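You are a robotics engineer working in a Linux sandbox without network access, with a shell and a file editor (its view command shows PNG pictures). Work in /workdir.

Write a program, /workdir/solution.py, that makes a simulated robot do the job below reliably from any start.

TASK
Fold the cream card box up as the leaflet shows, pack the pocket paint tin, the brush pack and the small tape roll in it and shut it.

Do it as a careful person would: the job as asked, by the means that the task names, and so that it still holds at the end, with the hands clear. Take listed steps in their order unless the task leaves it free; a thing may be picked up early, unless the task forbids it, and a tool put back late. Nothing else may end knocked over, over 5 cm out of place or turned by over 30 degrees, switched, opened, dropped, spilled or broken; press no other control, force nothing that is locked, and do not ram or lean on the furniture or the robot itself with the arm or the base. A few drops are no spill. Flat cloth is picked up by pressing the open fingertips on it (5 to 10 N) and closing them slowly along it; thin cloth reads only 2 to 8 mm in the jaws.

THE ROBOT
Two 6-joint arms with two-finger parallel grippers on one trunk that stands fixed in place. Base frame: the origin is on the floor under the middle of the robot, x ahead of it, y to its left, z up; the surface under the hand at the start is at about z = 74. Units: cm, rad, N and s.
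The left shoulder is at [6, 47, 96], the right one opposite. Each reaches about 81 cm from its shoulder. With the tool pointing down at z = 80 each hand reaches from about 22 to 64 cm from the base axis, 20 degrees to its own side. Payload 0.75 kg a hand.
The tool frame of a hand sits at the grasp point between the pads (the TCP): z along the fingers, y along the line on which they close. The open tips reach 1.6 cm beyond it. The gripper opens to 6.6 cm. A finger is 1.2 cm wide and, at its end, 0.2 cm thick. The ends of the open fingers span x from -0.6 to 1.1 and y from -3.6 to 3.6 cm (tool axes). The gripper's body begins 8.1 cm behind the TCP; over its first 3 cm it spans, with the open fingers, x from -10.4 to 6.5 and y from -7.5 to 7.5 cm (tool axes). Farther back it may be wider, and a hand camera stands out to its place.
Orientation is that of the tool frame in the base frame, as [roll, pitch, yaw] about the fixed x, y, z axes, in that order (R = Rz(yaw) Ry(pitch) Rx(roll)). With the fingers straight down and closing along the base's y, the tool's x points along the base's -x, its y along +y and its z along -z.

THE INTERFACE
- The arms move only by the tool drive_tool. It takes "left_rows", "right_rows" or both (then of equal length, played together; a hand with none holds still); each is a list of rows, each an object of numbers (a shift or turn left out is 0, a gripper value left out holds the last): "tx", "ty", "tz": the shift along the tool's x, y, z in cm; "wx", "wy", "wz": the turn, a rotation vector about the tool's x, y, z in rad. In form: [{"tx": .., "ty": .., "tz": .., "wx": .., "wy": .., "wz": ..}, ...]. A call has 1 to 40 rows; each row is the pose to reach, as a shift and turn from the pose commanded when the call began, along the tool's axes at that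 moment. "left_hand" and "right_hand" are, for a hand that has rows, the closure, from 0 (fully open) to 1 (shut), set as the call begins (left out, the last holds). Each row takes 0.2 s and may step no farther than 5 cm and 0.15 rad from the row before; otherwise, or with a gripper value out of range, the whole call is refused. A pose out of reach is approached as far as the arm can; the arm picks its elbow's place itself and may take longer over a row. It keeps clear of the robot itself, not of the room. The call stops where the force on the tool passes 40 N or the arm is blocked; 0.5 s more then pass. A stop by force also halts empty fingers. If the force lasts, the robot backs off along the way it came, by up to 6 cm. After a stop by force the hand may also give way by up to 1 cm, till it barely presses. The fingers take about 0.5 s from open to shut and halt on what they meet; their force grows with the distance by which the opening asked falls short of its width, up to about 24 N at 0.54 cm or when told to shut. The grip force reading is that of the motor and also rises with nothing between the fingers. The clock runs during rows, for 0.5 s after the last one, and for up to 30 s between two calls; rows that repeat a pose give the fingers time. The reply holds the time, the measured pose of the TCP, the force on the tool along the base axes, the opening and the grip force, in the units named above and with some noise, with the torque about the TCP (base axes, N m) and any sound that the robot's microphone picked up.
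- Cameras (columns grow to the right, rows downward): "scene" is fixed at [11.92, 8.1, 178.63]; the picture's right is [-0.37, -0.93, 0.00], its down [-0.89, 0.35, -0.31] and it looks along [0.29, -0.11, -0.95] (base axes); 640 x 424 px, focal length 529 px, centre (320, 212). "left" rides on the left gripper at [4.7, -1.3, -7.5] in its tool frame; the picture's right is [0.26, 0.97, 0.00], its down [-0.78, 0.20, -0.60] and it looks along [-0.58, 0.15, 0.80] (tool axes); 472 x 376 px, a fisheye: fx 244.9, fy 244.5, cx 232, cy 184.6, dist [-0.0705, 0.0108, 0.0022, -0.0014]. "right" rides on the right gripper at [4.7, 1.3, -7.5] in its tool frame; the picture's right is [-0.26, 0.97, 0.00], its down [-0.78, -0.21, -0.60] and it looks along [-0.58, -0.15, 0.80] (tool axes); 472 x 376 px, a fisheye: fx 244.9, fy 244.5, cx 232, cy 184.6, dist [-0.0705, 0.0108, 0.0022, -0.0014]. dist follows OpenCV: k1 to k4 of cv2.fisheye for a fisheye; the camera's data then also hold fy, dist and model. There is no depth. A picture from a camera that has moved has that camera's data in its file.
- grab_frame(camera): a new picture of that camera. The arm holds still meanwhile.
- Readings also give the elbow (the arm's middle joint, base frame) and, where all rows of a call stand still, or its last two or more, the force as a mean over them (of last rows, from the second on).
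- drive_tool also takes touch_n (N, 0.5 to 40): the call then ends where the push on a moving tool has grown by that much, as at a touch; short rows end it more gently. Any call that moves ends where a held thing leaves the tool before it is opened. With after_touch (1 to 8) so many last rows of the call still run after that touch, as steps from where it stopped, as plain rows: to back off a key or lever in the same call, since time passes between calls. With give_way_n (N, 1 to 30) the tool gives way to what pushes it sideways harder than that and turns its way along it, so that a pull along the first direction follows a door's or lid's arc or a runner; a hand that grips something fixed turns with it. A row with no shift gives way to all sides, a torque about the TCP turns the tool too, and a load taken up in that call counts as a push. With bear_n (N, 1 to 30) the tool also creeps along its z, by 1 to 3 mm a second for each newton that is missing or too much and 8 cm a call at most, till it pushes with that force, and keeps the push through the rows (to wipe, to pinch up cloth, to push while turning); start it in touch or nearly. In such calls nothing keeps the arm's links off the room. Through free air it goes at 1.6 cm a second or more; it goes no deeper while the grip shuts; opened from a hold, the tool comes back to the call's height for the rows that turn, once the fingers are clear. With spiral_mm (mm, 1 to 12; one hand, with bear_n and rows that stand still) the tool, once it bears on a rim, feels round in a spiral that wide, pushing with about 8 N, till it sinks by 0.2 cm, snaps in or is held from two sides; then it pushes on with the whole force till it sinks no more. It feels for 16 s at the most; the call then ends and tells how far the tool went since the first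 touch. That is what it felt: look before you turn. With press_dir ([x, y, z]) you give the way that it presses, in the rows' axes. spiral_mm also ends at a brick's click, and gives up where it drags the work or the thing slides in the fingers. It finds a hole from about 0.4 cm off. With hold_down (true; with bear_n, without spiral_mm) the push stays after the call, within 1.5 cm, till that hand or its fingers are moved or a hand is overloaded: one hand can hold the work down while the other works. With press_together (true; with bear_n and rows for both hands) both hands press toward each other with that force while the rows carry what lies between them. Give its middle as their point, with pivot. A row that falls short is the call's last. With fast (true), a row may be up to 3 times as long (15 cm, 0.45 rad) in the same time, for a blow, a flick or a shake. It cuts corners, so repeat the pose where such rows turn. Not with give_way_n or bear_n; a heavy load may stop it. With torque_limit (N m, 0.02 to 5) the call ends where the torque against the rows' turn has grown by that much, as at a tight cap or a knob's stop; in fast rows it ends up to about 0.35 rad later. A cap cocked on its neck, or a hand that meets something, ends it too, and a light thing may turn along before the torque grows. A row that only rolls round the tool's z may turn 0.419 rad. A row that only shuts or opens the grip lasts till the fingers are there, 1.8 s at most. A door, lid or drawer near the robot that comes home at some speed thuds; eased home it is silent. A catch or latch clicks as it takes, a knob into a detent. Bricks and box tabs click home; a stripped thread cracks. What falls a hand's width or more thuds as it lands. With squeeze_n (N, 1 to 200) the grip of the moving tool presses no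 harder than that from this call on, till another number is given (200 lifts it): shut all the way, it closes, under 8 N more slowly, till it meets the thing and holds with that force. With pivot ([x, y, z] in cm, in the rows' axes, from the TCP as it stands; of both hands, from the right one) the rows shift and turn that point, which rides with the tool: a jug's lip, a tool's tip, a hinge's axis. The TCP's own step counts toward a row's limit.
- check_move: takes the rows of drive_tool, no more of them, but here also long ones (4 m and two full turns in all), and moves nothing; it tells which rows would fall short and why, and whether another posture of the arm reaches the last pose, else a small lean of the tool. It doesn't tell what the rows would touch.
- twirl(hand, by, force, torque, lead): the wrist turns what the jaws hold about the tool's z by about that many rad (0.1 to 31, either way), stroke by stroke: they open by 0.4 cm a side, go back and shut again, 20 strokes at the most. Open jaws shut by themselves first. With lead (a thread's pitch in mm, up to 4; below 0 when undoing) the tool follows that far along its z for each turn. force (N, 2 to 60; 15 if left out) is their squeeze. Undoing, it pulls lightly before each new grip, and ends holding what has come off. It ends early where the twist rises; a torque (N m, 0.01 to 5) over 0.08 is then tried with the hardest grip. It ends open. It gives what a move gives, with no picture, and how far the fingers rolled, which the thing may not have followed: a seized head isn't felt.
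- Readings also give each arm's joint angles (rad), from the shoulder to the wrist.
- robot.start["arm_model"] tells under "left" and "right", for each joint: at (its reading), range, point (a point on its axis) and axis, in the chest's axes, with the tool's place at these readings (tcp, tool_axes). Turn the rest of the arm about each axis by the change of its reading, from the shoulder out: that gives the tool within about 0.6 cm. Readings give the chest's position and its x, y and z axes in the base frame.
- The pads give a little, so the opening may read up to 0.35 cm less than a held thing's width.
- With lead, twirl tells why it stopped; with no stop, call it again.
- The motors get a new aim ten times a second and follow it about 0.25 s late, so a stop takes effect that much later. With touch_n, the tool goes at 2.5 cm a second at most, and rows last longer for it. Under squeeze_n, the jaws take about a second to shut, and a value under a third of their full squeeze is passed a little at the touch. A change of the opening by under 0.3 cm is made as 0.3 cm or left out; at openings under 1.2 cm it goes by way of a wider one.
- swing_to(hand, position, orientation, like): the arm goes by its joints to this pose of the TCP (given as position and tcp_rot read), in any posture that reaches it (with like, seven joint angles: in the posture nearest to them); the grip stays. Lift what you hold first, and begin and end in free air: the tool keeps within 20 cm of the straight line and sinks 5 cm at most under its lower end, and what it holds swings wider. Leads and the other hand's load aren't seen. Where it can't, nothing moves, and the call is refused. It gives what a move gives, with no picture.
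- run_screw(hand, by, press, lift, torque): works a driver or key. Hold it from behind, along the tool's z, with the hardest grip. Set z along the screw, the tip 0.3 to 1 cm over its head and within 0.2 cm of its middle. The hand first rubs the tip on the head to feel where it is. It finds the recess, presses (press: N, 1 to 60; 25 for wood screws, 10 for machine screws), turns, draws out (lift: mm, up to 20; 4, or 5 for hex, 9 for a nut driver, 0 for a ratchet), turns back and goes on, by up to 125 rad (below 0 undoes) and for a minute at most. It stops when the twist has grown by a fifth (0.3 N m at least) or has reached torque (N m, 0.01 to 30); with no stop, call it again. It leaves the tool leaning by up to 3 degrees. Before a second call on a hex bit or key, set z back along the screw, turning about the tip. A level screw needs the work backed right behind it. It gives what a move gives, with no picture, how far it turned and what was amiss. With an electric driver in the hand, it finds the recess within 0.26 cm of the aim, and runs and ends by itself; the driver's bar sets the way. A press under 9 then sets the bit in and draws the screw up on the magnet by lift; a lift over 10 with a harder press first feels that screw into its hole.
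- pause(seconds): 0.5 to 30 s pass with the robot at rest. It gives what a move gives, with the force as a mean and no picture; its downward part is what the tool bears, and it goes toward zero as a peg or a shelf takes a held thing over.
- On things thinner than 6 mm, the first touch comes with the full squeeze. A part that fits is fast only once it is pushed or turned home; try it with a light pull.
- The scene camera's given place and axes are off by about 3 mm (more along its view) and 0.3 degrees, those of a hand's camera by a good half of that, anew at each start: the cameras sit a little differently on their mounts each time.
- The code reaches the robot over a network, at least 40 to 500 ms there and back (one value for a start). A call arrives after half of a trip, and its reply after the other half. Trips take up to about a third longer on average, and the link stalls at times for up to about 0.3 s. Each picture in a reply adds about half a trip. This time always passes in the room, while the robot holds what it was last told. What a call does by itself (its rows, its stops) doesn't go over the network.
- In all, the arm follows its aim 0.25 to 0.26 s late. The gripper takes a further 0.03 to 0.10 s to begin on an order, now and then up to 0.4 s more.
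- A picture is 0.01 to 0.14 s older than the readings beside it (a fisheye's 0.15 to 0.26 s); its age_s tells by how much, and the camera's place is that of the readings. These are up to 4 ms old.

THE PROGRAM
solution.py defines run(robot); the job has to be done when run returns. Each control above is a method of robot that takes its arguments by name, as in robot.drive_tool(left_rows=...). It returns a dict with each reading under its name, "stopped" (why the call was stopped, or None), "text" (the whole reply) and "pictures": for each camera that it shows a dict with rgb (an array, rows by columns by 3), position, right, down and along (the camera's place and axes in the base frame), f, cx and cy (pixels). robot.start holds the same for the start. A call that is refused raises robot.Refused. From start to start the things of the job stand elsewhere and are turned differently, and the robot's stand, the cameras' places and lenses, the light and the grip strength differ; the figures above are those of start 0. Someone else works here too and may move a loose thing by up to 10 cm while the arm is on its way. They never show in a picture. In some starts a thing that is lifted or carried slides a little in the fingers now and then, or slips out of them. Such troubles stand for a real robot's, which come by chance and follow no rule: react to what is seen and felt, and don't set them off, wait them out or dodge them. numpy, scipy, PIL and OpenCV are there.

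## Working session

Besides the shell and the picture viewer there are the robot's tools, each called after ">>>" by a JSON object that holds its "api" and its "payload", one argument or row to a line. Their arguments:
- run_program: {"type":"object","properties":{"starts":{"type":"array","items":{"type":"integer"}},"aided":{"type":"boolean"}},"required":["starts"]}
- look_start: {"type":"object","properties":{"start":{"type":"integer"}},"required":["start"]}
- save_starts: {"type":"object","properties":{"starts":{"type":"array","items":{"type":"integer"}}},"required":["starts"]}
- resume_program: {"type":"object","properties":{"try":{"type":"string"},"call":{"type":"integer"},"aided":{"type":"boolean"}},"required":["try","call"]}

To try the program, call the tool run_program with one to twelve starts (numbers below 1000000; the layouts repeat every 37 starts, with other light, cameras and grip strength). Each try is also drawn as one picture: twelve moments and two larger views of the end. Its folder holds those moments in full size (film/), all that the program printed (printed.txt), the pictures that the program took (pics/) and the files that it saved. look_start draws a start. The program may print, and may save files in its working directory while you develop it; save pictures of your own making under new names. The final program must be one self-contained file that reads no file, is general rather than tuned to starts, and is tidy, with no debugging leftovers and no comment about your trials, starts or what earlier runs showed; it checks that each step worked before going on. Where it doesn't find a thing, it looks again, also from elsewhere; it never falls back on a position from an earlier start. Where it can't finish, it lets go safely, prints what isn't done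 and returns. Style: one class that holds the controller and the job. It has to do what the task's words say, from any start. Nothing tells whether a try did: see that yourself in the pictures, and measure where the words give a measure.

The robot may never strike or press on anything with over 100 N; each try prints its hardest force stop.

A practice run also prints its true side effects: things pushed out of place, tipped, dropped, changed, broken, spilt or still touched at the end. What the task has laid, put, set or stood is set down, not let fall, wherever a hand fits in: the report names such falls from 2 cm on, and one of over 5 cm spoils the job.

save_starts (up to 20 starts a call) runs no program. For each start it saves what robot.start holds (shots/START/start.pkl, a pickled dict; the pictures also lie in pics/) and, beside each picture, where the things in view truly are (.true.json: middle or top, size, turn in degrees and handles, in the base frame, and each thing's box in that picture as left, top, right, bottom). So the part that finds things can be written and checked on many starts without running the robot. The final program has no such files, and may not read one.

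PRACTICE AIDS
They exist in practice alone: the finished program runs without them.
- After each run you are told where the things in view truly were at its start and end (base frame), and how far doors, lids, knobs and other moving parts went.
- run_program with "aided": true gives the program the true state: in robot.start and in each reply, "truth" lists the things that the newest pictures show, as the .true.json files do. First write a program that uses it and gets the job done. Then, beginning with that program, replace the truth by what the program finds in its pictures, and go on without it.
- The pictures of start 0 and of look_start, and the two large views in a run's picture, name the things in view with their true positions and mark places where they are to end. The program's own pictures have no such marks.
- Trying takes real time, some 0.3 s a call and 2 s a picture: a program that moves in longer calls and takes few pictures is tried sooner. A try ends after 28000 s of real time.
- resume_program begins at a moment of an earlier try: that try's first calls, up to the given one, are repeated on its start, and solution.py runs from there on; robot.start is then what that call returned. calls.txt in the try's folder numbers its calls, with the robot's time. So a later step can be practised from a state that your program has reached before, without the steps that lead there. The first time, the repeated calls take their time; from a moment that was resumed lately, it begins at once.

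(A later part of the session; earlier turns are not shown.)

>>> {"api": "run_program", "payload": {
  "starts": [1,3,5,10,7,12,16,2],
  "aided": true
}}

```text
start 1: the program ran to its end; ended at 1559 s after 717 calls; force stops 8, the hardest at 49 N; side effects: none; picture: runs/050_start1/film.png
truly, at the start (base frame, cm): cream card box middle [36.8, 12.5, 74.1], turned 7.0 degrees; pocket paint tin middle [35.1, -20.9, 74.8], turned -109.0 degrees; cream card box inside top [36.8, 12.7, 74.3], turned 7.0 degrees; brush pack middle [48.5, -20.4, 74.8], turned 43.0 degrees; small tape roll middle [49.7, -9.9, 74.9], turned 159.0 degrees; cream card box inner wall middle [38.8, -3.5, 74.1], turned to 0.0 degrees (shut 90.0, open 0.0); cream card box left side middle [25.8, 11.1, 74.1], turned to 0.0 degrees (shut 90.0, open 0.0); cream card box wall top middle [38.5, -0.8, 74.1], turned to -0.0 degrees (shut 90.0, open 0.0); cream card box left front ear middle [27.2, 0.5, 74.1], turned to -0.0 degrees (shut 90.0, open 0.0); cream card box back wall middle [35.5, 23.1, 74.1], turned to -0.0 degrees (shut 90.0, open 0.0); cream card box front wall middle [38.2, 2.0, 74.1], turned to -0.0 degrees (shut 90.0, open 0.0); cream card box left back ear middle [24.5, 21.6, 74.1], turned to 0.0 degrees (shut 90.0, open 0.0); cream card box right side middle [47.8, 13.9, 74.1], turned to 0.0 degrees (shut 90.0, open 0.0); cream card box right back ear middle [46.5, 24.4, 74.1], turned to 0.0 degrees (shut 90.0, open 0.0); cream card box right front ear middle [49.2, 3.2, 74.1], turned to -0.0 degrees (shut 90.0, open 0.0); cream card box lid middle [34.2, 33.1, 74.1], turned to 0.0 degrees (shut 90.0, open 0.0)
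truly, at the end (base frame, cm): cream card box middle [37.6, 3.9, 74.1], turned 7.0 degrees; pocket paint tin middle [35.3, -23.5, 74.8], turned 179.0 degrees; cream card box inside top [37.6, 4.0, 74.3], turned 7.0 degrees; brush pack middle [48.5, -20.4, 74.8], turned 43.0 degrees; small tape roll middle [57.2, -14.3, 74.9], turned 160.0 degrees; cream card box lid flap middle [33.8, 34.0, 74.2], turned to 0.0 degrees (shut 90.0, open 0.0); cream card box inner wall middle [38.7, -4.9, 80.2], turned to 32.9 degrees (shut 90.0, open 0.0); cream card box wall top middle [39.0, -6.9, 78.5], turned to 57.3 degrees (shut 90.0, open 0.0); cream card box lid middle [35.0, 24.4, 74.1], turned to -0.0 degrees (shut 90.0, open 0.0); cream card box left front ear middle [33.0, -4.7, 76.5], turned to 88.3 degrees (shut 90.0, open 0.0); cream card box left lid wing middle [25.0, 23.5, 74.2], turned to 0.1 degrees (shut 90.0, open 0.0); cream card box front wall middle [38.8, -5.7, 76.2], turned to 54.3 degrees (shut 90.0, open 0.0); grey paint pot middle [30.5, 53.8, 75.2], turned 90.0 degrees; cream card box left side middle [29.1, 2.8, 76.6], turned to 91.1 degrees (shut 90.0, open 0.0); cream card box right front ear middle [44.2, -3.3, 76.5], turned to 88.4 degrees (shut 90.0, open 0.0); violet paint pot middle [37.1, 53.8, 75.2], turned 90.0 degrees
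truly, parts that move: cream card box inner wall turns from 90 (shut) to 0 (open) degrees: 0 at the start, 0 to 62.1 on the way, 32.9 at the end; cream card box left side turns from 90 (shut) to 0 (open) degrees: 0 at the start, 0 to 157.7 on the way, 91.1 at the end; cream card box wall top turns from 90 (shut) to 0 (open) degrees: -0 at the start, -1 to 98 on the way, 57.3 at the end; cream card box left front ear turns from 90 (shut) to 0 (open) degrees: -0 at the start, -67.9 to 151 on the way, 88.3 at the end; cream card box back wall turns from 90 (shut) to 0 (open) degrees: -0 at the start, -0.3 to 0.1 on the way, 0 at the end; cream card box front wall turns from 90 (shut) to 0 (open) degrees: -0 at the start, -0 to 96.4 on the way, 54.3 at the end; cream card box left back ear turns from 90 (shut) to 0 (open) degrees: 0 at the start, -67.8 to 165.7 on the way, 95.9 at the end; cream card box right side turns from 90 (shut) to 0 (open) degrees: 0 at the start, 0 to 158.8 on the way, 91.2 at the end
FAILED folding the front wall
in=33.0 N=91.0 rim=57.0 nf=88.0 fr=54.0 nb=96.0 F=91.0 fb=95.0 ff=88.0 B=37.6,3.9,0.0/7/0

start 3: the program ran to its end; ended at 1651 s after 794 calls; force stops 7, the hardest at 49 N; side effects: none; picture: runs/050_start3/film.png
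truly, at the start (base frame, cm): cream card box middle [38.8, 17.7, 74.1], turned 36.0 degrees; pocket paint tin middle [64.3, -14.1, 74.8], turned -2.0 degrees; cream card box inside top [38.7, 17.8, 74.3], turned 36.0 degrees; brush pack middle [34.0, -5.6, 74.8], turned -11.0 degrees; small tape roll middle [34.2, -15.3, 74.9], turned 36.0 degrees; cream card box left side middle [29.7, 11.2, 74.1], turned to 0.0 degrees (shut 90.0, open 0.0); cream card box left back ear middle [23.6, 19.8, 74.1], turned to 0.0 degrees (shut 90.0, open 0.0); cream card box left front ear middle [36.0, 2.5, 74.1], turned to -0.0 degrees (shut 90.0, open 0.0); cream card box back wall middle [32.6, 26.3, 74.1], turned to -0.0 degrees (shut 90.0, open 0.0); cream card box front wall middle [45.0, 9.0, 74.1], turned to -0.0 degrees (shut 90.0, open 0.0); cream card box wall top middle [46.6, 6.8, 74.1], turned to -0.0 degrees (shut 90.0, open 0.0); cream card box right side middle [47.8, 24.2, 74.1], turned to 0.0 degrees (shut 90.0, open 0.0); cream card box inner wall middle [48.2, 4.5, 74.1], turned to -0.0 degrees (shut 90.0, open 0.0); cream card box left lid wing middle [18.4, 28.9, 74.1], turned to 0.0 degrees (shut 90.0, open 0.0); cream card box right back ear middle [41.7, 32.7, 74.1], turned to 0.0 degrees (shut 90.0, open 0.0); cream card box lid middle [26.7, 34.5, 74.1], turned to -0.0 degrees (shut 90.0, open 0.0)
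truly, at the end (base frame, cm): cream card box middle [37.8, 4.1, 74.2], turned 5.0 degrees; pocket paint tin middle [64.3, -14.1, 74.8], turned -2.0 degrees; cream card box inside top [37.8, 4.3, 74.3], turned 5.0 degrees; brush pack middle [46.0, -18.6, 74.8], turned -1.0 degrees; small tape roll middle [23.6, -18.2, 74.9], turned 37.0 degrees; cream card box lid flap middle [34.9, 34.3, 74.2], turned to 0.0 degrees (shut 90.0, open 0.0); cream card box inner wall middle [38.7, -4.6, 80.1], turned to 39.3 degrees (shut 90.0, open 0.0); cream card box wall top middle [38.9, -6.7, 78.5], turned to 52.6 degrees (shut 90.0, open 0.0); cream card box lid middle [35.8, 24.7, 74.2], turned to -0.0 degrees (shut 90.0, open 0.0); cream card box left lid wing middle [25.8, 24.1, 74.2], turned to 0.1 degrees (shut 90.0, open 0.0); cream card box left front ear middle [32.9, -4.4, 76.6], turned to 87.8 degrees (shut 90.0, open 0.0); cream card box front wall middle [38.7, -5.5, 76.2], turned to 54.7 degrees (shut 90.0, open 0.0); cream card box right front ear middle [44.3, -3.3, 76.6], turned to 87.8 degrees (shut 90.0, open 0.0); cream card box left side middle [29.2, 3.3, 76.6], turned to 90.3 degrees (shut 90.0, open 0.0); cream card box right lid wing middle [45.8, 26.0, 74.2], turned to 0.1 degrees (shut 90.0, open 0.0); cream card box right side middle [46.4, 4.9, 76.6], turned to 90.3 degrees (shut 90.0, open 0.0)
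truly, parts that move: cream card box left side turns from 90 (shut) to 0 (open) degrees: 0 at the start, 0 to 158.7 on the way, 90.3 at the end; cream card box left back ear turns from 90 (shut) to 0 (open) degrees: 0 at the start, -71.3 to 163.5 on the way, 94.6 at the end; cream card box left front ear turns from 90 (shut) to 0 (open) degrees: -0 at the start, -71.3 to 147 on the way, 87.8 at the end; cream card box back wall turns from 90 (shut) to 0 (open) degrees: -0 at the start, -0.2 to 0.2 on the way, 0 at the end; cream card box front wall turns from 90 (shut) to 0 (open) degrees: -0 at the start, -0 to 97.1 on the way, 54.7 at the end; cream card box wall top turns from 90 (shut) to 0 (open) degrees: -0 at the start, -1.1 to 92.2 on the way, 52.6 at the end; cream card box right side turns from 90 (shut) to 0 (open) degrees: 0 at the start, 0 to 158.5 on the way, 90.3 at the end; cream card box inner wall turns from 90 (shut) to 0 (open) degrees: -0 at the start, -0 to 71.3 on the way, 39.3 at the end
FAILED folding the front wall
N=90.0 nb=95.0 nf=88.0 fr=55.0 rim=53.0 F=90.0 in=39.0 fb=95.0 ff=88.0 B=37.8,4.1,0.1/5/0

start 5: the program ran to its end; ended at 1866 s after 813 calls; force stops 6, the hardest at 45 N; side effects: none; picture: runs/050_start5/film.png
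truly, at the start (base frame, cm): cream card box middle [45.4, 14.1, 74.1], turned 25.0 degrees; pocket paint tin middle [52.9, -9.8, 74.8], turned -68.0 degrees; cream card box inside top [45.3, 14.3, 74.3], turned 25.0 degrees; brush pack middle [35.3, -9.4, 74.8], turned 17.0 degrees; small tape roll middle [30.8, -16.9, 74.9], turned 177.0 degrees; cream card box left side middle [35.3, 9.4, 74.1], turned to 0.0 degrees (shut 90.0, open 0.0); cream card box left back ear middle [30.8, 19.0, 74.1], turned to 0.0 degrees (shut 90.0, open 0.0); cream card box back wall middle [40.9, 23.8, 74.1], turned to -0.0 degrees (shut 90.0, open 0.0); cream card box left front ear middle [39.8, -0.3, 74.1], turned to -0.0 degrees (shut 90.0, open 0.0); cream card box left lid wing middle [27.3, 28.9, 74.1], turned to 0.0 degrees (shut 90.0, open 0.0); cream card box front wall middle [49.8, 4.5, 74.1], turned to -0.0 degrees (shut 90.0, open 0.0); cream card box wall top middle [51.0, 2.0, 74.1], turned to -0.0 degrees (shut 90.0, open 0.0); cream card box lid middle [36.6, 32.9, 74.1], turned to 0.0 degrees (shut 90.0, open 0.0); cream card box inner wall middle [52.2, -0.5, 74.1], turned to 0.0 degrees (shut 90.0, open 0.0); cream card box right side middle [55.4, 18.8, 74.1], turned to 0.0 degrees (shut 90.0, open 0.0); cream card box right back ear middle [51.0, 28.4, 74.1], turned to 0.0 degrees (shut 90.0, open 0.0)
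truly, at the end (base frame, cm): cream card box middle [37.9, 5.4, 74.2], turned 7.0 degrees; pocket paint tin middle [57.4, -13.5, 74.8], turned -180.0 degrees; cream card box inside top [37.9, 5.6, 74.3], turned 7.0 degrees; brush pack middle [40.2, -18.9, 74.8], turned -1.0 degrees; small tape roll middle [30.8, -16.9, 74.9], turned 177.0 degrees; cream card box lid flap middle [34.0, 35.6, 74.2], turned to 0.0 degrees (shut 90.0, open 0.0); cream card box inner wall middle [39.1, -3.3, 80.0], turned to 45.0 degrees (shut 90.0, open 0.0); cream card box wall top middle [39.3, -5.5, 78.4], turned to 51.2 degrees (shut 90.0, open 0.0); cream card box lid middle [35.2, 26.0, 74.1], turned to -0.0 degrees (shut 90.0, open 0.0); cream card box left lid wing middle [25.2, 25.0, 74.2], turned to 0.0 degrees (shut 90.0, open 0.0); cream card box left front ear middle [33.3, -3.2, 76.6], turned to 87.6 degrees (shut 90.0, open 0.0); cream card box front wall middle [39.2, -4.1, 76.1], turned to 53.4 degrees (shut 90.0, open 0.0); cream card box right front ear middle [44.6, -1.7, 76.6], turned to 87.6 degrees (shut 90.0, open 0.0); cream card box left side middle [29.3, 4.3, 76.6], turned to 90.2 degrees (shut 90.0, open 0.0); cream card box right lid wing middle [45.2, 27.6, 74.2], turned to 0.0 degrees (shut 90.0, open 0.0); grey paint pot middle [35.5, 58.8, 75.2], turned 90.0 degrees
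truly, parts that move: cream card box left side turns from 90 (shut) to 0 (open) degrees: 0 at the start, 0 to 157.7 on the way, 90.2 at the end; cream card box left back ear turns from 90 (shut) to 0 (open) degrees: 0 at the start, -67.8 to 163.2 on the way, 94.8 at the end; cream card box back wall turns from 90 (shut) to 0 (open) degrees: -0 at the start, -0.3 to 0.1 on the way, 0 at the end; cream card box left front ear turns from 90 (shut) to 0 (open) degrees: -0 at the start, -67.9 to 144.7 on the way, 87.6 at the end; cream card box left lid wing turns from 90 (shut) to 0 (open) degrees: 0 at the start, 0 to 0 on the way, 0 at the end; cream card box front wall turns from 90 (shut) to 0 (open) degrees: -0 at the start, -0 to 94.9 on the way, 53.4 at the end; cream card box wall top turns from 90 (shut) to 0 (open) degrees: -0 at the start, -0.1 to 90.3 on the way, 51.2 at the end; cream card box lid turns from 90 (shut) to 0 (open) degrees: 0 at the start, -0.1 to 0.2 on the way, -0 at the end
FAILED folding the front wall
N=90.0 nb=95.0 nf=88.0 fr=53.0 rim=51.0 in=45.0 F=90.0 fb=94.0 ff=88.0 B=37.9,5.4,0.1/7/0

start 10: the program ran to its end; ended at 1589 s after 746 calls; force stops 5, the hardest at 47 N; side effects: none; picture: runs/050_start10/film.png
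truly, at the start (base frame, cm): cream card box middle [44.5, 18.7, 74.1], turned -6.0 degrees; pocket paint tin middle [59.6, -8.5, 74.8], turned -31.0 degrees; cream card box inside top [44.6, 18.9, 74.3], turned -6.0 degrees; brush pack middle [49.6, -9.4, 74.8], turned 98.0 degrees; small tape roll middle [61.6, -18.3, 74.9], turned 123.0 degrees; cream card box inner wall middle [42.9, 2.6, 74.1], turned to 0.0 degrees (shut 90.0, open 0.0); cream card box wall top middle [43.2, 5.3, 74.1], turned to -0.0 degrees (shut 90.0, open 0.0); cream card box left front ear middle [32.4, 9.1, 74.1], turned to -0.0 degrees (shut 90.0, open 0.0); cream card box left side middle [33.5, 19.8, 74.1], turned to 0.0 degrees (shut 90.0, open 0.0); cream card box front wall middle [43.5, 8.1, 74.1], turned to -0.0 degrees (shut 90.0, open 0.0); cream card box left back ear middle [34.6, 30.3, 74.1], turned to 0.0 degrees (shut 90.0, open 0.0); cream card box right front ear middle [54.5, 6.9, 74.1], turned to -0.0 degrees (shut 90.0, open 0.0); cream card box back wall middle [45.6, 29.3, 74.1], turned to -0.0 degrees (shut 90.0, open 0.0); cream card box right side middle [55.6, 17.6, 74.1], turned to 0.0 degrees (shut 90.0, open 0.0); cream card box left lid wing middle [36.6, 40.6, 74.1], turned to 0.0 degrees (shut 90.0, open 0.0); cream card box right back ear middle [56.6, 28.1, 74.1], turned to 0.0 degrees (shut 90.0, open 0.0)
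truly, at the end (base frame, cm): cream card box middle [39.8, 7.3, 74.1], turned 0.0 degrees; pocket paint tin middle [38.0, -18.4, 74.8], turned 2.0 degrees; cream card box inside top [39.8, 7.5, 74.3], turned 0.0 degrees; brush pack middle [49.7, -14.4, 74.8], turned -179.0 degrees; small tape roll middle [61.6, -18.3, 74.9], turned 123.0 degrees; cream card box inner wall middle [39.8, -1.4, 80.2], turned to 33.5 degrees (shut 90.0, open 0.0); cream card box wall top middle [39.8, -3.5, 78.5], turned to 57.3 degrees (shut 90.0, open 0.0); cream card box left side middle [31.1, 7.3, 76.6], turned to 90.2 degrees (shut 90.0, open 0.0); cream card box left front ear middle [34.1, -0.6, 76.6], turned to 87.7 degrees (shut 90.0, open 0.0); cream card box left back ear middle [33.9, 15.1, 76.6], turned to 90.7 degrees (shut 90.0, open 0.0); cream card box front wall middle [39.8, -2.3, 76.2], turned to 55.0 degrees (shut 90.0, open 0.0); cream card box right back ear middle [45.7, 15.0, 76.6], turned to 93.5 degrees (shut 90.0, open 0.0); cream card box right side middle [48.4, 7.3, 76.6], turned to 90.1 degrees (shut 90.0, open 0.0); cream card box right front ear middle [45.5, -0.6, 76.6], turned to 87.7 degrees (shut 90.0, open 0.0); cream card box back wall middle [39.8, 17.9, 74.1], turned to 0.0 degrees (shut 90.0, open 0.0); cream card box lid middle [39.8, 28.0, 74.1], turned to -0.0 degrees (shut 90.0, open 0.0)
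truly, parts that move: cream card box inner wall turns from 90 (shut) to 0 (open) degrees: 0 at the start, 0 to 62.9 on the way, 33.5 at the end; cream card box wall top turns from 90 (shut) to 0 (open) degrees: -0 at the start, -0 to 97.7 on the way, 57.3 at the end; cream card box left front ear turns from 90 (shut) to 0 (open) degrees: -0 at the start, -75.4 to 145.9 on the way, 87.7 at the end; cream card box left side turns from 90 (shut) to 0 (open) degrees: 0 at the start, 0 to 159.9 on the way, 90.2 at the end; cream card box front wall turns from 90 (shut) to 0 (open) degrees: -0 at the start, -0 to 97.3 on the way, 55 at the end; cream card box left back ear turns from 90 (shut) to 0 (open) degrees: 0 at the start, -75.4 to 157.3 on the way, 90.7 at the end; cream card box right front ear turns from 90 (shut) to 0 (open) degrees: -0 at the start, -68.7 to 150.7 on the way, 87.7 at the end; cream card box back wall turns from 90 (shut) to 0 (open) degrees: -0 at the start, -0.6 to 0.5 on the way, 0 at the end
FAILED folding the front wall
in=34.0 rim=57.0 nf=88.0 N=90.0 fr=55.0 nb=91.0 ff=88.0 F=90.0 fb=94.0 B=39.8,7.3,0.0/0/0

start 7: the program ran to its end; ended at 2129 s after 857 calls; force stops 5, the hardest at 46 N; side effects: none; picture: runs/050_start7/film.png
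truly, at the start (base frame, cm): cream card box middle [40.8, 24.9, 74.1], turned -16.0 degrees; pocket paint tin middle [53.0, -7.5, 74.8], turned 91.0 degrees; cream card box inside top [40.9, 25.0, 74.3], turned -16.0 degrees; brush pack middle [33.8, 0.9, 74.8], turned -158.0 degrees; small tape roll middle [37.9, -9.1, 74.9], turned 159.0 degrees; cream card box left side middle [30.2, 27.9, 74.1], turned to 0.0 degrees (shut 90.0, open 0.0); cream card box left back ear middle [33.1, 38.1, 74.1], turned to 0.0 degrees (shut 90.0, open 0.0); cream card box back wall middle [43.8, 35.1, 74.1], turned to -0.0 degrees (shut 90.0, open 0.0); cream card box inner wall middle [36.4, 9.3, 74.1], turned to 0.0 degrees (shut 90.0, open 0.0); cream card box left front ear middle [27.2, 17.6, 74.1], turned to -0.0 degrees (shut 90.0, open 0.0); cream card box left lid wing middle [37.0, 47.9, 74.1], turned to 0.0 degrees (shut 90.0, open 0.0); cream card box front wall middle [37.9, 14.6, 74.1], turned to -0.0 degrees (shut 90.0, open 0.0); cream card box lid middle [46.6, 44.8, 74.1], turned to 0.0 degrees (shut 90.0, open 0.0); cream card box wall top middle [37.1, 12.0, 74.1], turned to -0.0 degrees (shut 90.0, open 0.0); cream card box right side middle [51.5, 21.8, 74.1], turned to 0.0 degrees (shut 90.0, open 0.0); cream card box right back ear middle [54.4, 31.9, 74.1], turned to 0.0 degrees (shut 90.0, open 0.0)
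truly, at the end (base frame, cm): cream card box middle [39.1, 10.1, 74.2], turned -9.0 degrees; pocket paint tin middle [55.2, -11.0, 74.8], turned 0.0 degrees; cream card box inside top [39.2, 10.3, 74.3], turned -9.0 degrees; brush pack middle [26.3, -13.2, 74.8], turned 180.0 degrees; small tape roll middle [42.8, -13.5, 74.9], turned 160.0 degrees; cream card box wall top middle [37.3, -0.9, 78.4], turned to 38.3 degrees (shut 90.0, open 0.0); cream card box inner wall middle [37.7, 1.5, 79.0], turned to 81.6 degrees (shut 90.0, open 0.0); cream card box front wall middle [37.5, 0.6, 76.1], turned to 52.2 degrees (shut 90.0, open 0.0); cream card box left side middle [30.7, 11.6, 76.6], turned to 91.7 degrees (shut 90.0, open 0.0); cream card box right side middle [47.6, 8.7, 76.6], turned to 91.7 degrees (shut 90.0, open 0.0); cream card box left back ear middle [34.6, 18.4, 76.5], turned to 98.5 degrees (shut 90.0, open 0.0); cream card box right back ear middle [46.2, 16.8, 76.5], turned to 92.2 degrees (shut 90.0, open 0.0); cream card box back wall middle [40.9, 20.6, 74.1], turned to -0.0 degrees (shut 90.0, open 0.0); cream card box lid middle [42.6, 30.6, 74.1], turned to -0.0 degrees (shut 90.0, open 0.0); cream card box left lid wing middle [32.7, 32.6, 74.2], turned to 0.1 degrees (shut 90.0, open 0.0); cream card box right lid wing middle [52.6, 29.2, 74.2], turned to 0.4 degrees (shut 90.0, open 0.0)
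truly, parts that move: cream card box left side turns from 90 (shut) to 0 (open) degrees: 0 at the start, 0 to 158.2 on the way, 91.7 at the end; cream card box left back ear turns from 90 (shut) to 0 (open) degrees: 0 at the start, -69.7 to 169 on the way, 98.5 at the end; cream card box back wall turns from 90 (shut) to 0 (open) degrees: -0 at the start, -1.6 to 1.6 on the way, -0 at the end; cream card box inner wall turns from 90 (shut) to 0 (open) degrees: 0 at the start, 0 to 140.4 on the way, 81.6 at the end; cream card box left front ear turns from 90 (shut) to 0 (open) degrees: -0 at the start, -69.8 to 142.8 on the way, 88.5 at the end; cream card box left lid wing turns from 90 (shut) to 0 (open) degrees: 0 at the start, 0 to 0.1 on the way, 0.1 at the end; cream card box front wall turns from 90 (shut) to 0 (open) degrees: -0 at the start, -0 to 91 on the way, 52.2 at the end; cream card box lid turns from 90 (shut) to 0 (open) degrees: 0 at the start, -0.6 to 0.2 on the way, -0 at the end
FAILED folding the front wall
N=92.0 nb=98.0 in=82.0 nf=88.0 fr=52.0 rim=38.0 F=92.0 fb=92.0 ff=88.0 B=39.1,10.1,0.1/-9/0

start 12: the program ran to its end; ended at 1552 s after 708 calls; force stops 1, the hardest at 40 N; side effects: none; picture: runs/050_start12/film.png
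truly, at the start (base frame, cm): cream card box middle [38.9, -4.8, 74.1], turned 17.0 degrees; pocket paint tin middle [40.6, -29.6, 74.8], turned -35.0 degrees; cream card box inside top [38.9, -4.6, 74.3], turned 17.0 degrees; brush pack middle [54.4, -29.5, 74.8], turned 89.0 degrees; small tape roll middle [28.8, -28.0, 74.9], turned 75.0 degrees; cream card box back wall middle [35.7, 5.4, 74.1], turned to -0.0 degrees (shut 90.0, open 0.0); cream card box left back ear middle [25.1, 2.0, 74.1], turned to 0.0 degrees (shut 90.0, open 0.0); cream card box left side middle [28.3, -8.1, 74.1], turned to 0.0 degrees (shut 90.0, open 0.0); cream card box right back ear middle [46.3, 8.6, 74.1], turned to 0.0 degrees (shut 90.0, open 0.0); cream card box right side middle [49.5, -1.4, 74.1], turned to 0.0 degrees (shut 90.0, open 0.0); cream card box lid middle [32.7, 15.0, 74.1], turned to 0.0 degrees (shut 90.0, open 0.0); cream card box front wall middle [42.1, -14.9, 74.1], turned to -0.0 degrees (shut 90.0, open 0.0); cream card box left lid wing middle [23.0, 12.3, 74.1], turned to 0.0 degrees (shut 90.0, open 0.0); cream card box left front ear middle [31.5, -18.3, 74.1], turned to -0.0 degrees (shut 90.0, open 0.0); cream card box right lid wing middle [42.2, 18.3, 74.1], turned to 0.0 degrees (shut 90.0, open 0.0); cream card box wall top middle [42.9, -17.6, 74.1], turned to -0.0 degrees (shut 90.0, open 0.0)
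truly, at the end (base frame, cm): cream card box middle [37.4, -0.1, 74.2], turned 8.0 degrees; pocket paint tin middle [40.8, -29.4, 74.8], turned 1.0 degrees; cream card box inside top [37.3, 0.1, 74.3], turned 8.0 degrees; brush pack middle [54.4, -29.5, 74.8], turned 89.0 degrees; small tape roll middle [28.8, -28.0, 74.9], turned 75.0 degrees; cream card box lid flap middle [33.2, 30.0, 74.2], turned to 0.0 degrees (shut 90.0, open 0.0); cream card box inner wall middle [38.6, -9.3, 79.9], turned to 80.2 degrees (shut 90.0, open 0.0); grey paint pot middle [30.5, 43.8, 75.2], turned 90.0 degrees; violet paint pot middle [37.1, 43.8, 75.2], turned 90.0 degrees; cream card box wall top middle [38.9, -11.3, 78.3], turned to 17.9 degrees (shut 90.0, open 0.0); cream card box lid middle [34.5, 20.5, 74.1], turned to -0.0 degrees (shut 90.0, open 0.0); cream card box left lid wing middle [24.5, 19.4, 74.2], turned to 0.1 degrees (shut 90.0, open 0.0); cream card box left front ear middle [32.8, -8.7, 76.5], turned to 88.4 degrees (shut 90.0, open 0.0); cream card box front wall middle [38.7, -9.7, 76.1], turned to 51.9 degrees (shut 90.0, open 0.0); cream card box right front ear middle [44.1, -7.1, 76.6], turned to 87.9 degrees (shut 90.0, open 0.0); ochre paint pot middle [43.7, 43.8, 75.2], turned 90.0 degrees
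truly, parts that move: cream card box back wall turns from 90 (shut) to 0 (open) degrees: -0 at the start, -0.2 to -0 on the way, -0 at the end; cream card box left back ear turns from 90 (shut) to 0 (open) degrees: 0 at the start, -68.4 to 161.4 on the way, 93.4 at the end; cream card box left side turns from 90 (shut) to 0 (open) degrees: 0 at the start, 0 to 157.8 on the way, 91.4 at the end; cream card box right back ear turns from 90 (shut) to 0 (open) degrees: 0 at the start, -44.8 to 158.6 on the way, 91.6 at the end; cream card box right side turns from 90 (shut) to 0 (open) degrees: 0 at the start, 0 to 152.5 on the way, 90.6 at the end; cream card box lid turns from 90 (shut) to 0 (open) degrees: 0 at the start, 0 to 0.1 on the way, -0 at the end; cream card box front wall turns from 90 (shut) to 0 (open) degrees: -0 at the start, -0 to 91.3 on the way, 51.9 at the end; cream card box left lid wing turns from 90 (shut) to 0 (open) degrees: 0 at the start, 0 to 0.1 on the way, 0.1 at the end
FAILED folding the front wall
nb=93.0 N=91.0 fb=92.0 F=91.0 fr=52.0 nf=88.0 rim=18.0 in=80.0 ff=88.0 B=37.4,-0.1,0.1/8/0

start 16: the program ran to its end; ended at 1618 s after 800 calls; force stops 6, the hardest at 44 N; side effects: none; picture: runs/050_start16/film.png
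truly, at the start (base frame, cm): cream card box middle [35.1, 8.8, 74.1], turned 13.0 degrees; pocket paint tin middle [51.7, -22.2, 74.8], turned -91.0 degrees; cream card box inside top [35.1, 8.9, 74.3], turned 13.0 degrees; brush pack middle [43.6, -18.8, 74.8], turned 75.0 degrees; small tape roll middle [30.5, -17.5, 74.9], turned -60.0 degrees; cream card box front wall middle [37.6, -1.6, 74.1], turned to -0.0 degrees (shut 90.0, open 0.0); cream card box left side middle [24.3, 6.2, 74.1], turned to 0.0 degrees (shut 90.0, open 0.0); cream card box back wall middle [32.6, 19.1, 74.1], turned to -0.0 degrees (shut 90.0, open 0.0); cream card box right side middle [45.9, 11.4, 74.1], turned to 0.0 degrees (shut 90.0, open 0.0); cream card box wall top middle [38.3, -4.3, 74.1], turned to -0.0 degrees (shut 90.0, open 0.0); cream card box left front ear middle [26.8, -4.3, 74.1], turned to -0.0 degrees (shut 90.0, open 0.0); cream card box inner wall middle [38.9, -6.9, 74.1], turned to 0.0 degrees (shut 90.0, open 0.0); cream card box left back ear middle [21.9, 16.5, 74.1], turned to 0.0 degrees (shut 90.0, open 0.0); cream card box right front ear middle [48.4, 0.9, 74.1], turned to -0.0 degrees (shut 90.0, open 0.0); cream card box right back ear middle [43.5, 21.6, 74.1], turned to 0.0 degrees (shut 90.0, open 0.0); cream card box lid middle [30.3, 28.9, 74.1], turned to 0.0 degrees (shut 90.0, open 0.0)
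truly, at the end (base frame, cm): cream card box middle [38.0, 7.7, 74.2], turned 1.0 degrees; pocket paint tin middle [51.7, -22.2, 74.8], turned -91.0 degrees; cream card box inside top [38.0, 7.8, 74.3], turned 1.0 degrees; brush pack middle [43.6, -18.8, 74.8], turned 75.0 degrees; small tape roll middle [30.5, -17.5, 74.9], turned -60.0 degrees; cream card box wall top middle [38.2, -3.5, 78.4], turned to 38.5 degrees (shut 90.0, open 0.0); cream card box inner wall middle [38.1, -1.1, 79.1], turned to 79.5 degrees (shut 90.0, open 0.0); cream card box front wall middle [38.1, -2.0, 76.1], turned to 52.1 degrees (shut 90.0, open 0.0); cream card box right side middle [46.8, 7.8, 76.6], turned to 88.4 degrees (shut 90.0, open 0.0); cream card box left side middle [29.5, 7.6, 76.6], turned to 91.8 degrees (shut 90.0, open 0.0); cream card box right back ear middle [43.9, 15.4, 76.7], turned to 92.0 degrees (shut 90.0, open 0.0); cream card box left back ear middle [32.1, 15.3, 76.5], turned to 93.7 degrees (shut 90.0, open 0.0); cream card box back wall middle [37.9, 18.3, 74.2], turned to -0.0 degrees (shut 90.0, open 0.0); box leaflet middle [68.9, 5.9, 87.3], turned -91.0 degrees; cream card box lid middle [37.9, 28.4, 74.1], turned to 0.0 degrees (shut 90.0, open 0.0); cream card box right lid wing middle [47.9, 28.8, 74.2], turned to 1.4 degrees (shut 90.0, open 0.0)
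truly, parts that move: cream card box front wall turns from 90 (shut) to 0 (open) degrees: -0 at the start, -0 to 92.5 on the way, 52.1 at the end; cream card box left side turns from 90 (shut) to 0 (open) degrees: 0 at the start, 0 to 159 on the way, 91.8 at the end; cream card box back wall turns from 90 (shut) to 0 (open) degrees: -0 at the start, -1.4 to 0.6 on the way, -0 at the end; cream card box right side turns from 90 (shut) to 0 (open) degrees: 0 at the start, 0 to 159 on the way, 88.4 at the end; cream card box wall top turns from 90 (shut) to 0 (open) degrees: -0 at the start, -0.4 to 71.1 on the way, 38.5 at the end; cream card box left front ear turns from 90 (shut) to 0 (open) degrees: -0 at the start, -72.4 to 140.1 on the way, 88.5 at the end; cream card box inner wall turns from 90 (shut) to 0 (open) degrees: 0 at the start, 0 to 138.8 on the way, 79.5 at the end; cream card box left back ear turns from 90 (shut) to 0 (open) degrees: 0 at the start, -72.4 to 162.4 on the way, 93.7 at the end
FAILED folding the front wall
fr=52.0 N=92.0 F=88.0 rim=38.0 nf=88.0 in=80.0 nb=94.0 ff=86.0 fb=92.0 fw=1.0 B=38.0,7.7,0.1/1/0

start 2: the program ran to its end; ended at 2134 s after 832 calls; force stops 1, the hardest at 40 N; side effects: none; picture: runs/050_start2/film.png
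truly, at the start (base frame, cm): cream card box middle [38.2, 12.1, 74.1], turned 18.0 degrees; pocket paint tin middle [53.0, -14.2, 74.8], turned -125.0 degrees; cream card box inside top [38.1, 12.3, 74.3], turned 18.0 degrees; brush pack middle [39.9, -17.3, 74.8], turned -121.0 degrees; small tape roll middle [27.9, -18.0, 74.9], turned -41.0 degrees; cream card box left side middle [27.6, 8.7, 74.1], turned to 0.0 degrees (shut 90.0, open 0.0); cream card box back wall middle [34.9, 22.2, 74.1], turned to -0.0 degrees (shut 90.0, open 0.0); cream card box left back ear middle [24.4, 18.7, 74.1], turned to 0.0 degrees (shut 90.0, open 0.0); cream card box front wall middle [41.5, 2.0, 74.1], turned to -0.0 degrees (shut 90.0, open 0.0); cream card box left front ear middle [31.0, -1.6, 74.1], turned to -0.0 degrees (shut 90.0, open 0.0); cream card box right side middle [48.8, 15.6, 74.1], turned to 0.0 degrees (shut 90.0, open 0.0); cream card box wall top middle [42.4, -0.6, 74.1], turned to -0.0 degrees (shut 90.0, open 0.0); cream card box inner wall middle [43.2, -3.3, 74.1], turned to 0.0 degrees (shut 90.0, open 0.0); cream card box right back ear middle [45.5, 25.6, 74.1], turned to 0.0 degrees (shut 90.0, open 0.0); cream card box lid middle [31.8, 31.8, 74.1], turned to 0.0 degrees (shut 90.0, open 0.0); cream card box left lid wing middle [22.1, 29.0, 74.1], turned to 0.0 degrees (shut 90.0, open 0.0)
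truly, at the end (base frame, cm): cream card box middle [37.6, 6.6, 74.2], turned 8.0 degrees; pocket paint tin middle [53.0, -14.2, 74.8], turned -125.0 degrees; cream card box inside top [37.5, 6.8, 74.3], turned 8.0 degrees; brush pack middle [39.8, -19.7, 74.8], turned 180.0 degrees; small tape roll middle [27.9, -18.0, 74.9], turned -41.0 degrees; cream card box lid flap middle [33.4, 36.7, 74.2], turned to 0.0 degrees (shut 90.0, open 0.0); cream card box inner wall middle [38.8, -2.1, 79.1], turned to 80.8 degrees (shut 90.0, open 0.0); cream card box wall top middle [39.1, -4.5, 78.4], turned to 38.4 degrees (shut 90.0, open 0.0); cream card box lid middle [34.7, 27.1, 74.1], turned to 0.0 degrees (shut 90.0, open 0.0); grey paint pot middle [30.5, 53.8, 75.2], turned 90.0 degrees; cream card box left front ear middle [33.0, -2.0, 76.5], turned to 89.0 degrees (shut 90.0, open 0.0); cream card box left lid wing middle [24.7, 26.0, 74.2], turned to 0.0 degrees (shut 90.0, open 0.0); cream card box front wall middle [38.9, -3.0, 76.1], turned to 52.1 degrees (shut 90.0, open 0.0); violet paint pot middle [37.1, 53.8, 75.2], turned 90.0 degrees; cream card box right front ear middle [44.2, -0.4, 76.5], turned to 88.5 degrees (shut 90.0, open 0.0); cream card box left side middle [29.1, 5.4, 76.6], turned to 91.7 degrees (shut 90.0, open 0.0)
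truly, parts that move: cream card box left side turns from 90 (shut) to 0 (open) degrees: 0 at the start, 0 to 160 on the way, 91.7 at the end; cream card box back wall turns from 90 (shut) to 0 (open) degrees: -0 at the start, -1.5 to 0.8 on the way, -0 at the end; cream card box left back ear turns from 90 (shut) to 0 (open) degrees: 0 at the start, -75.6 to 163.3 on the way, 94.9 at the end; cream card box front wall turns from 90 (shut) to 0 (open) degrees: -0 at the start, -0 to 91 on the way, 52.1 at the end; cream card box left front ear turns from 90 (shut) to 0 (open) degrees: -0 at the start, -75.7 to 152.6 on the way, 89 at the end; cream card box right side turns from 90 (shut) to 0 (open) degrees: 0 at the start, 0 to 158.6 on the way, 91.8 at the end; cream card box wall top turns from 90 (shut) to 0 (open) degrees: -0 at the start, -0 to 70.8 on the way, 38.4 at the end; cream card box inner wall turns from 90 (shut) to 0 (open) degrees: 0 at the start, 0 to 139.2 on the way, 80.8 at the end
FAILED folding the front wall
N=92.0 nb=95.0 fr=52.0 nf=89.0 F=92.0 rim=38.0 in=81.0 fb=95.0 ff=88.0 B=37.6,6.6,0.1/8/0
```

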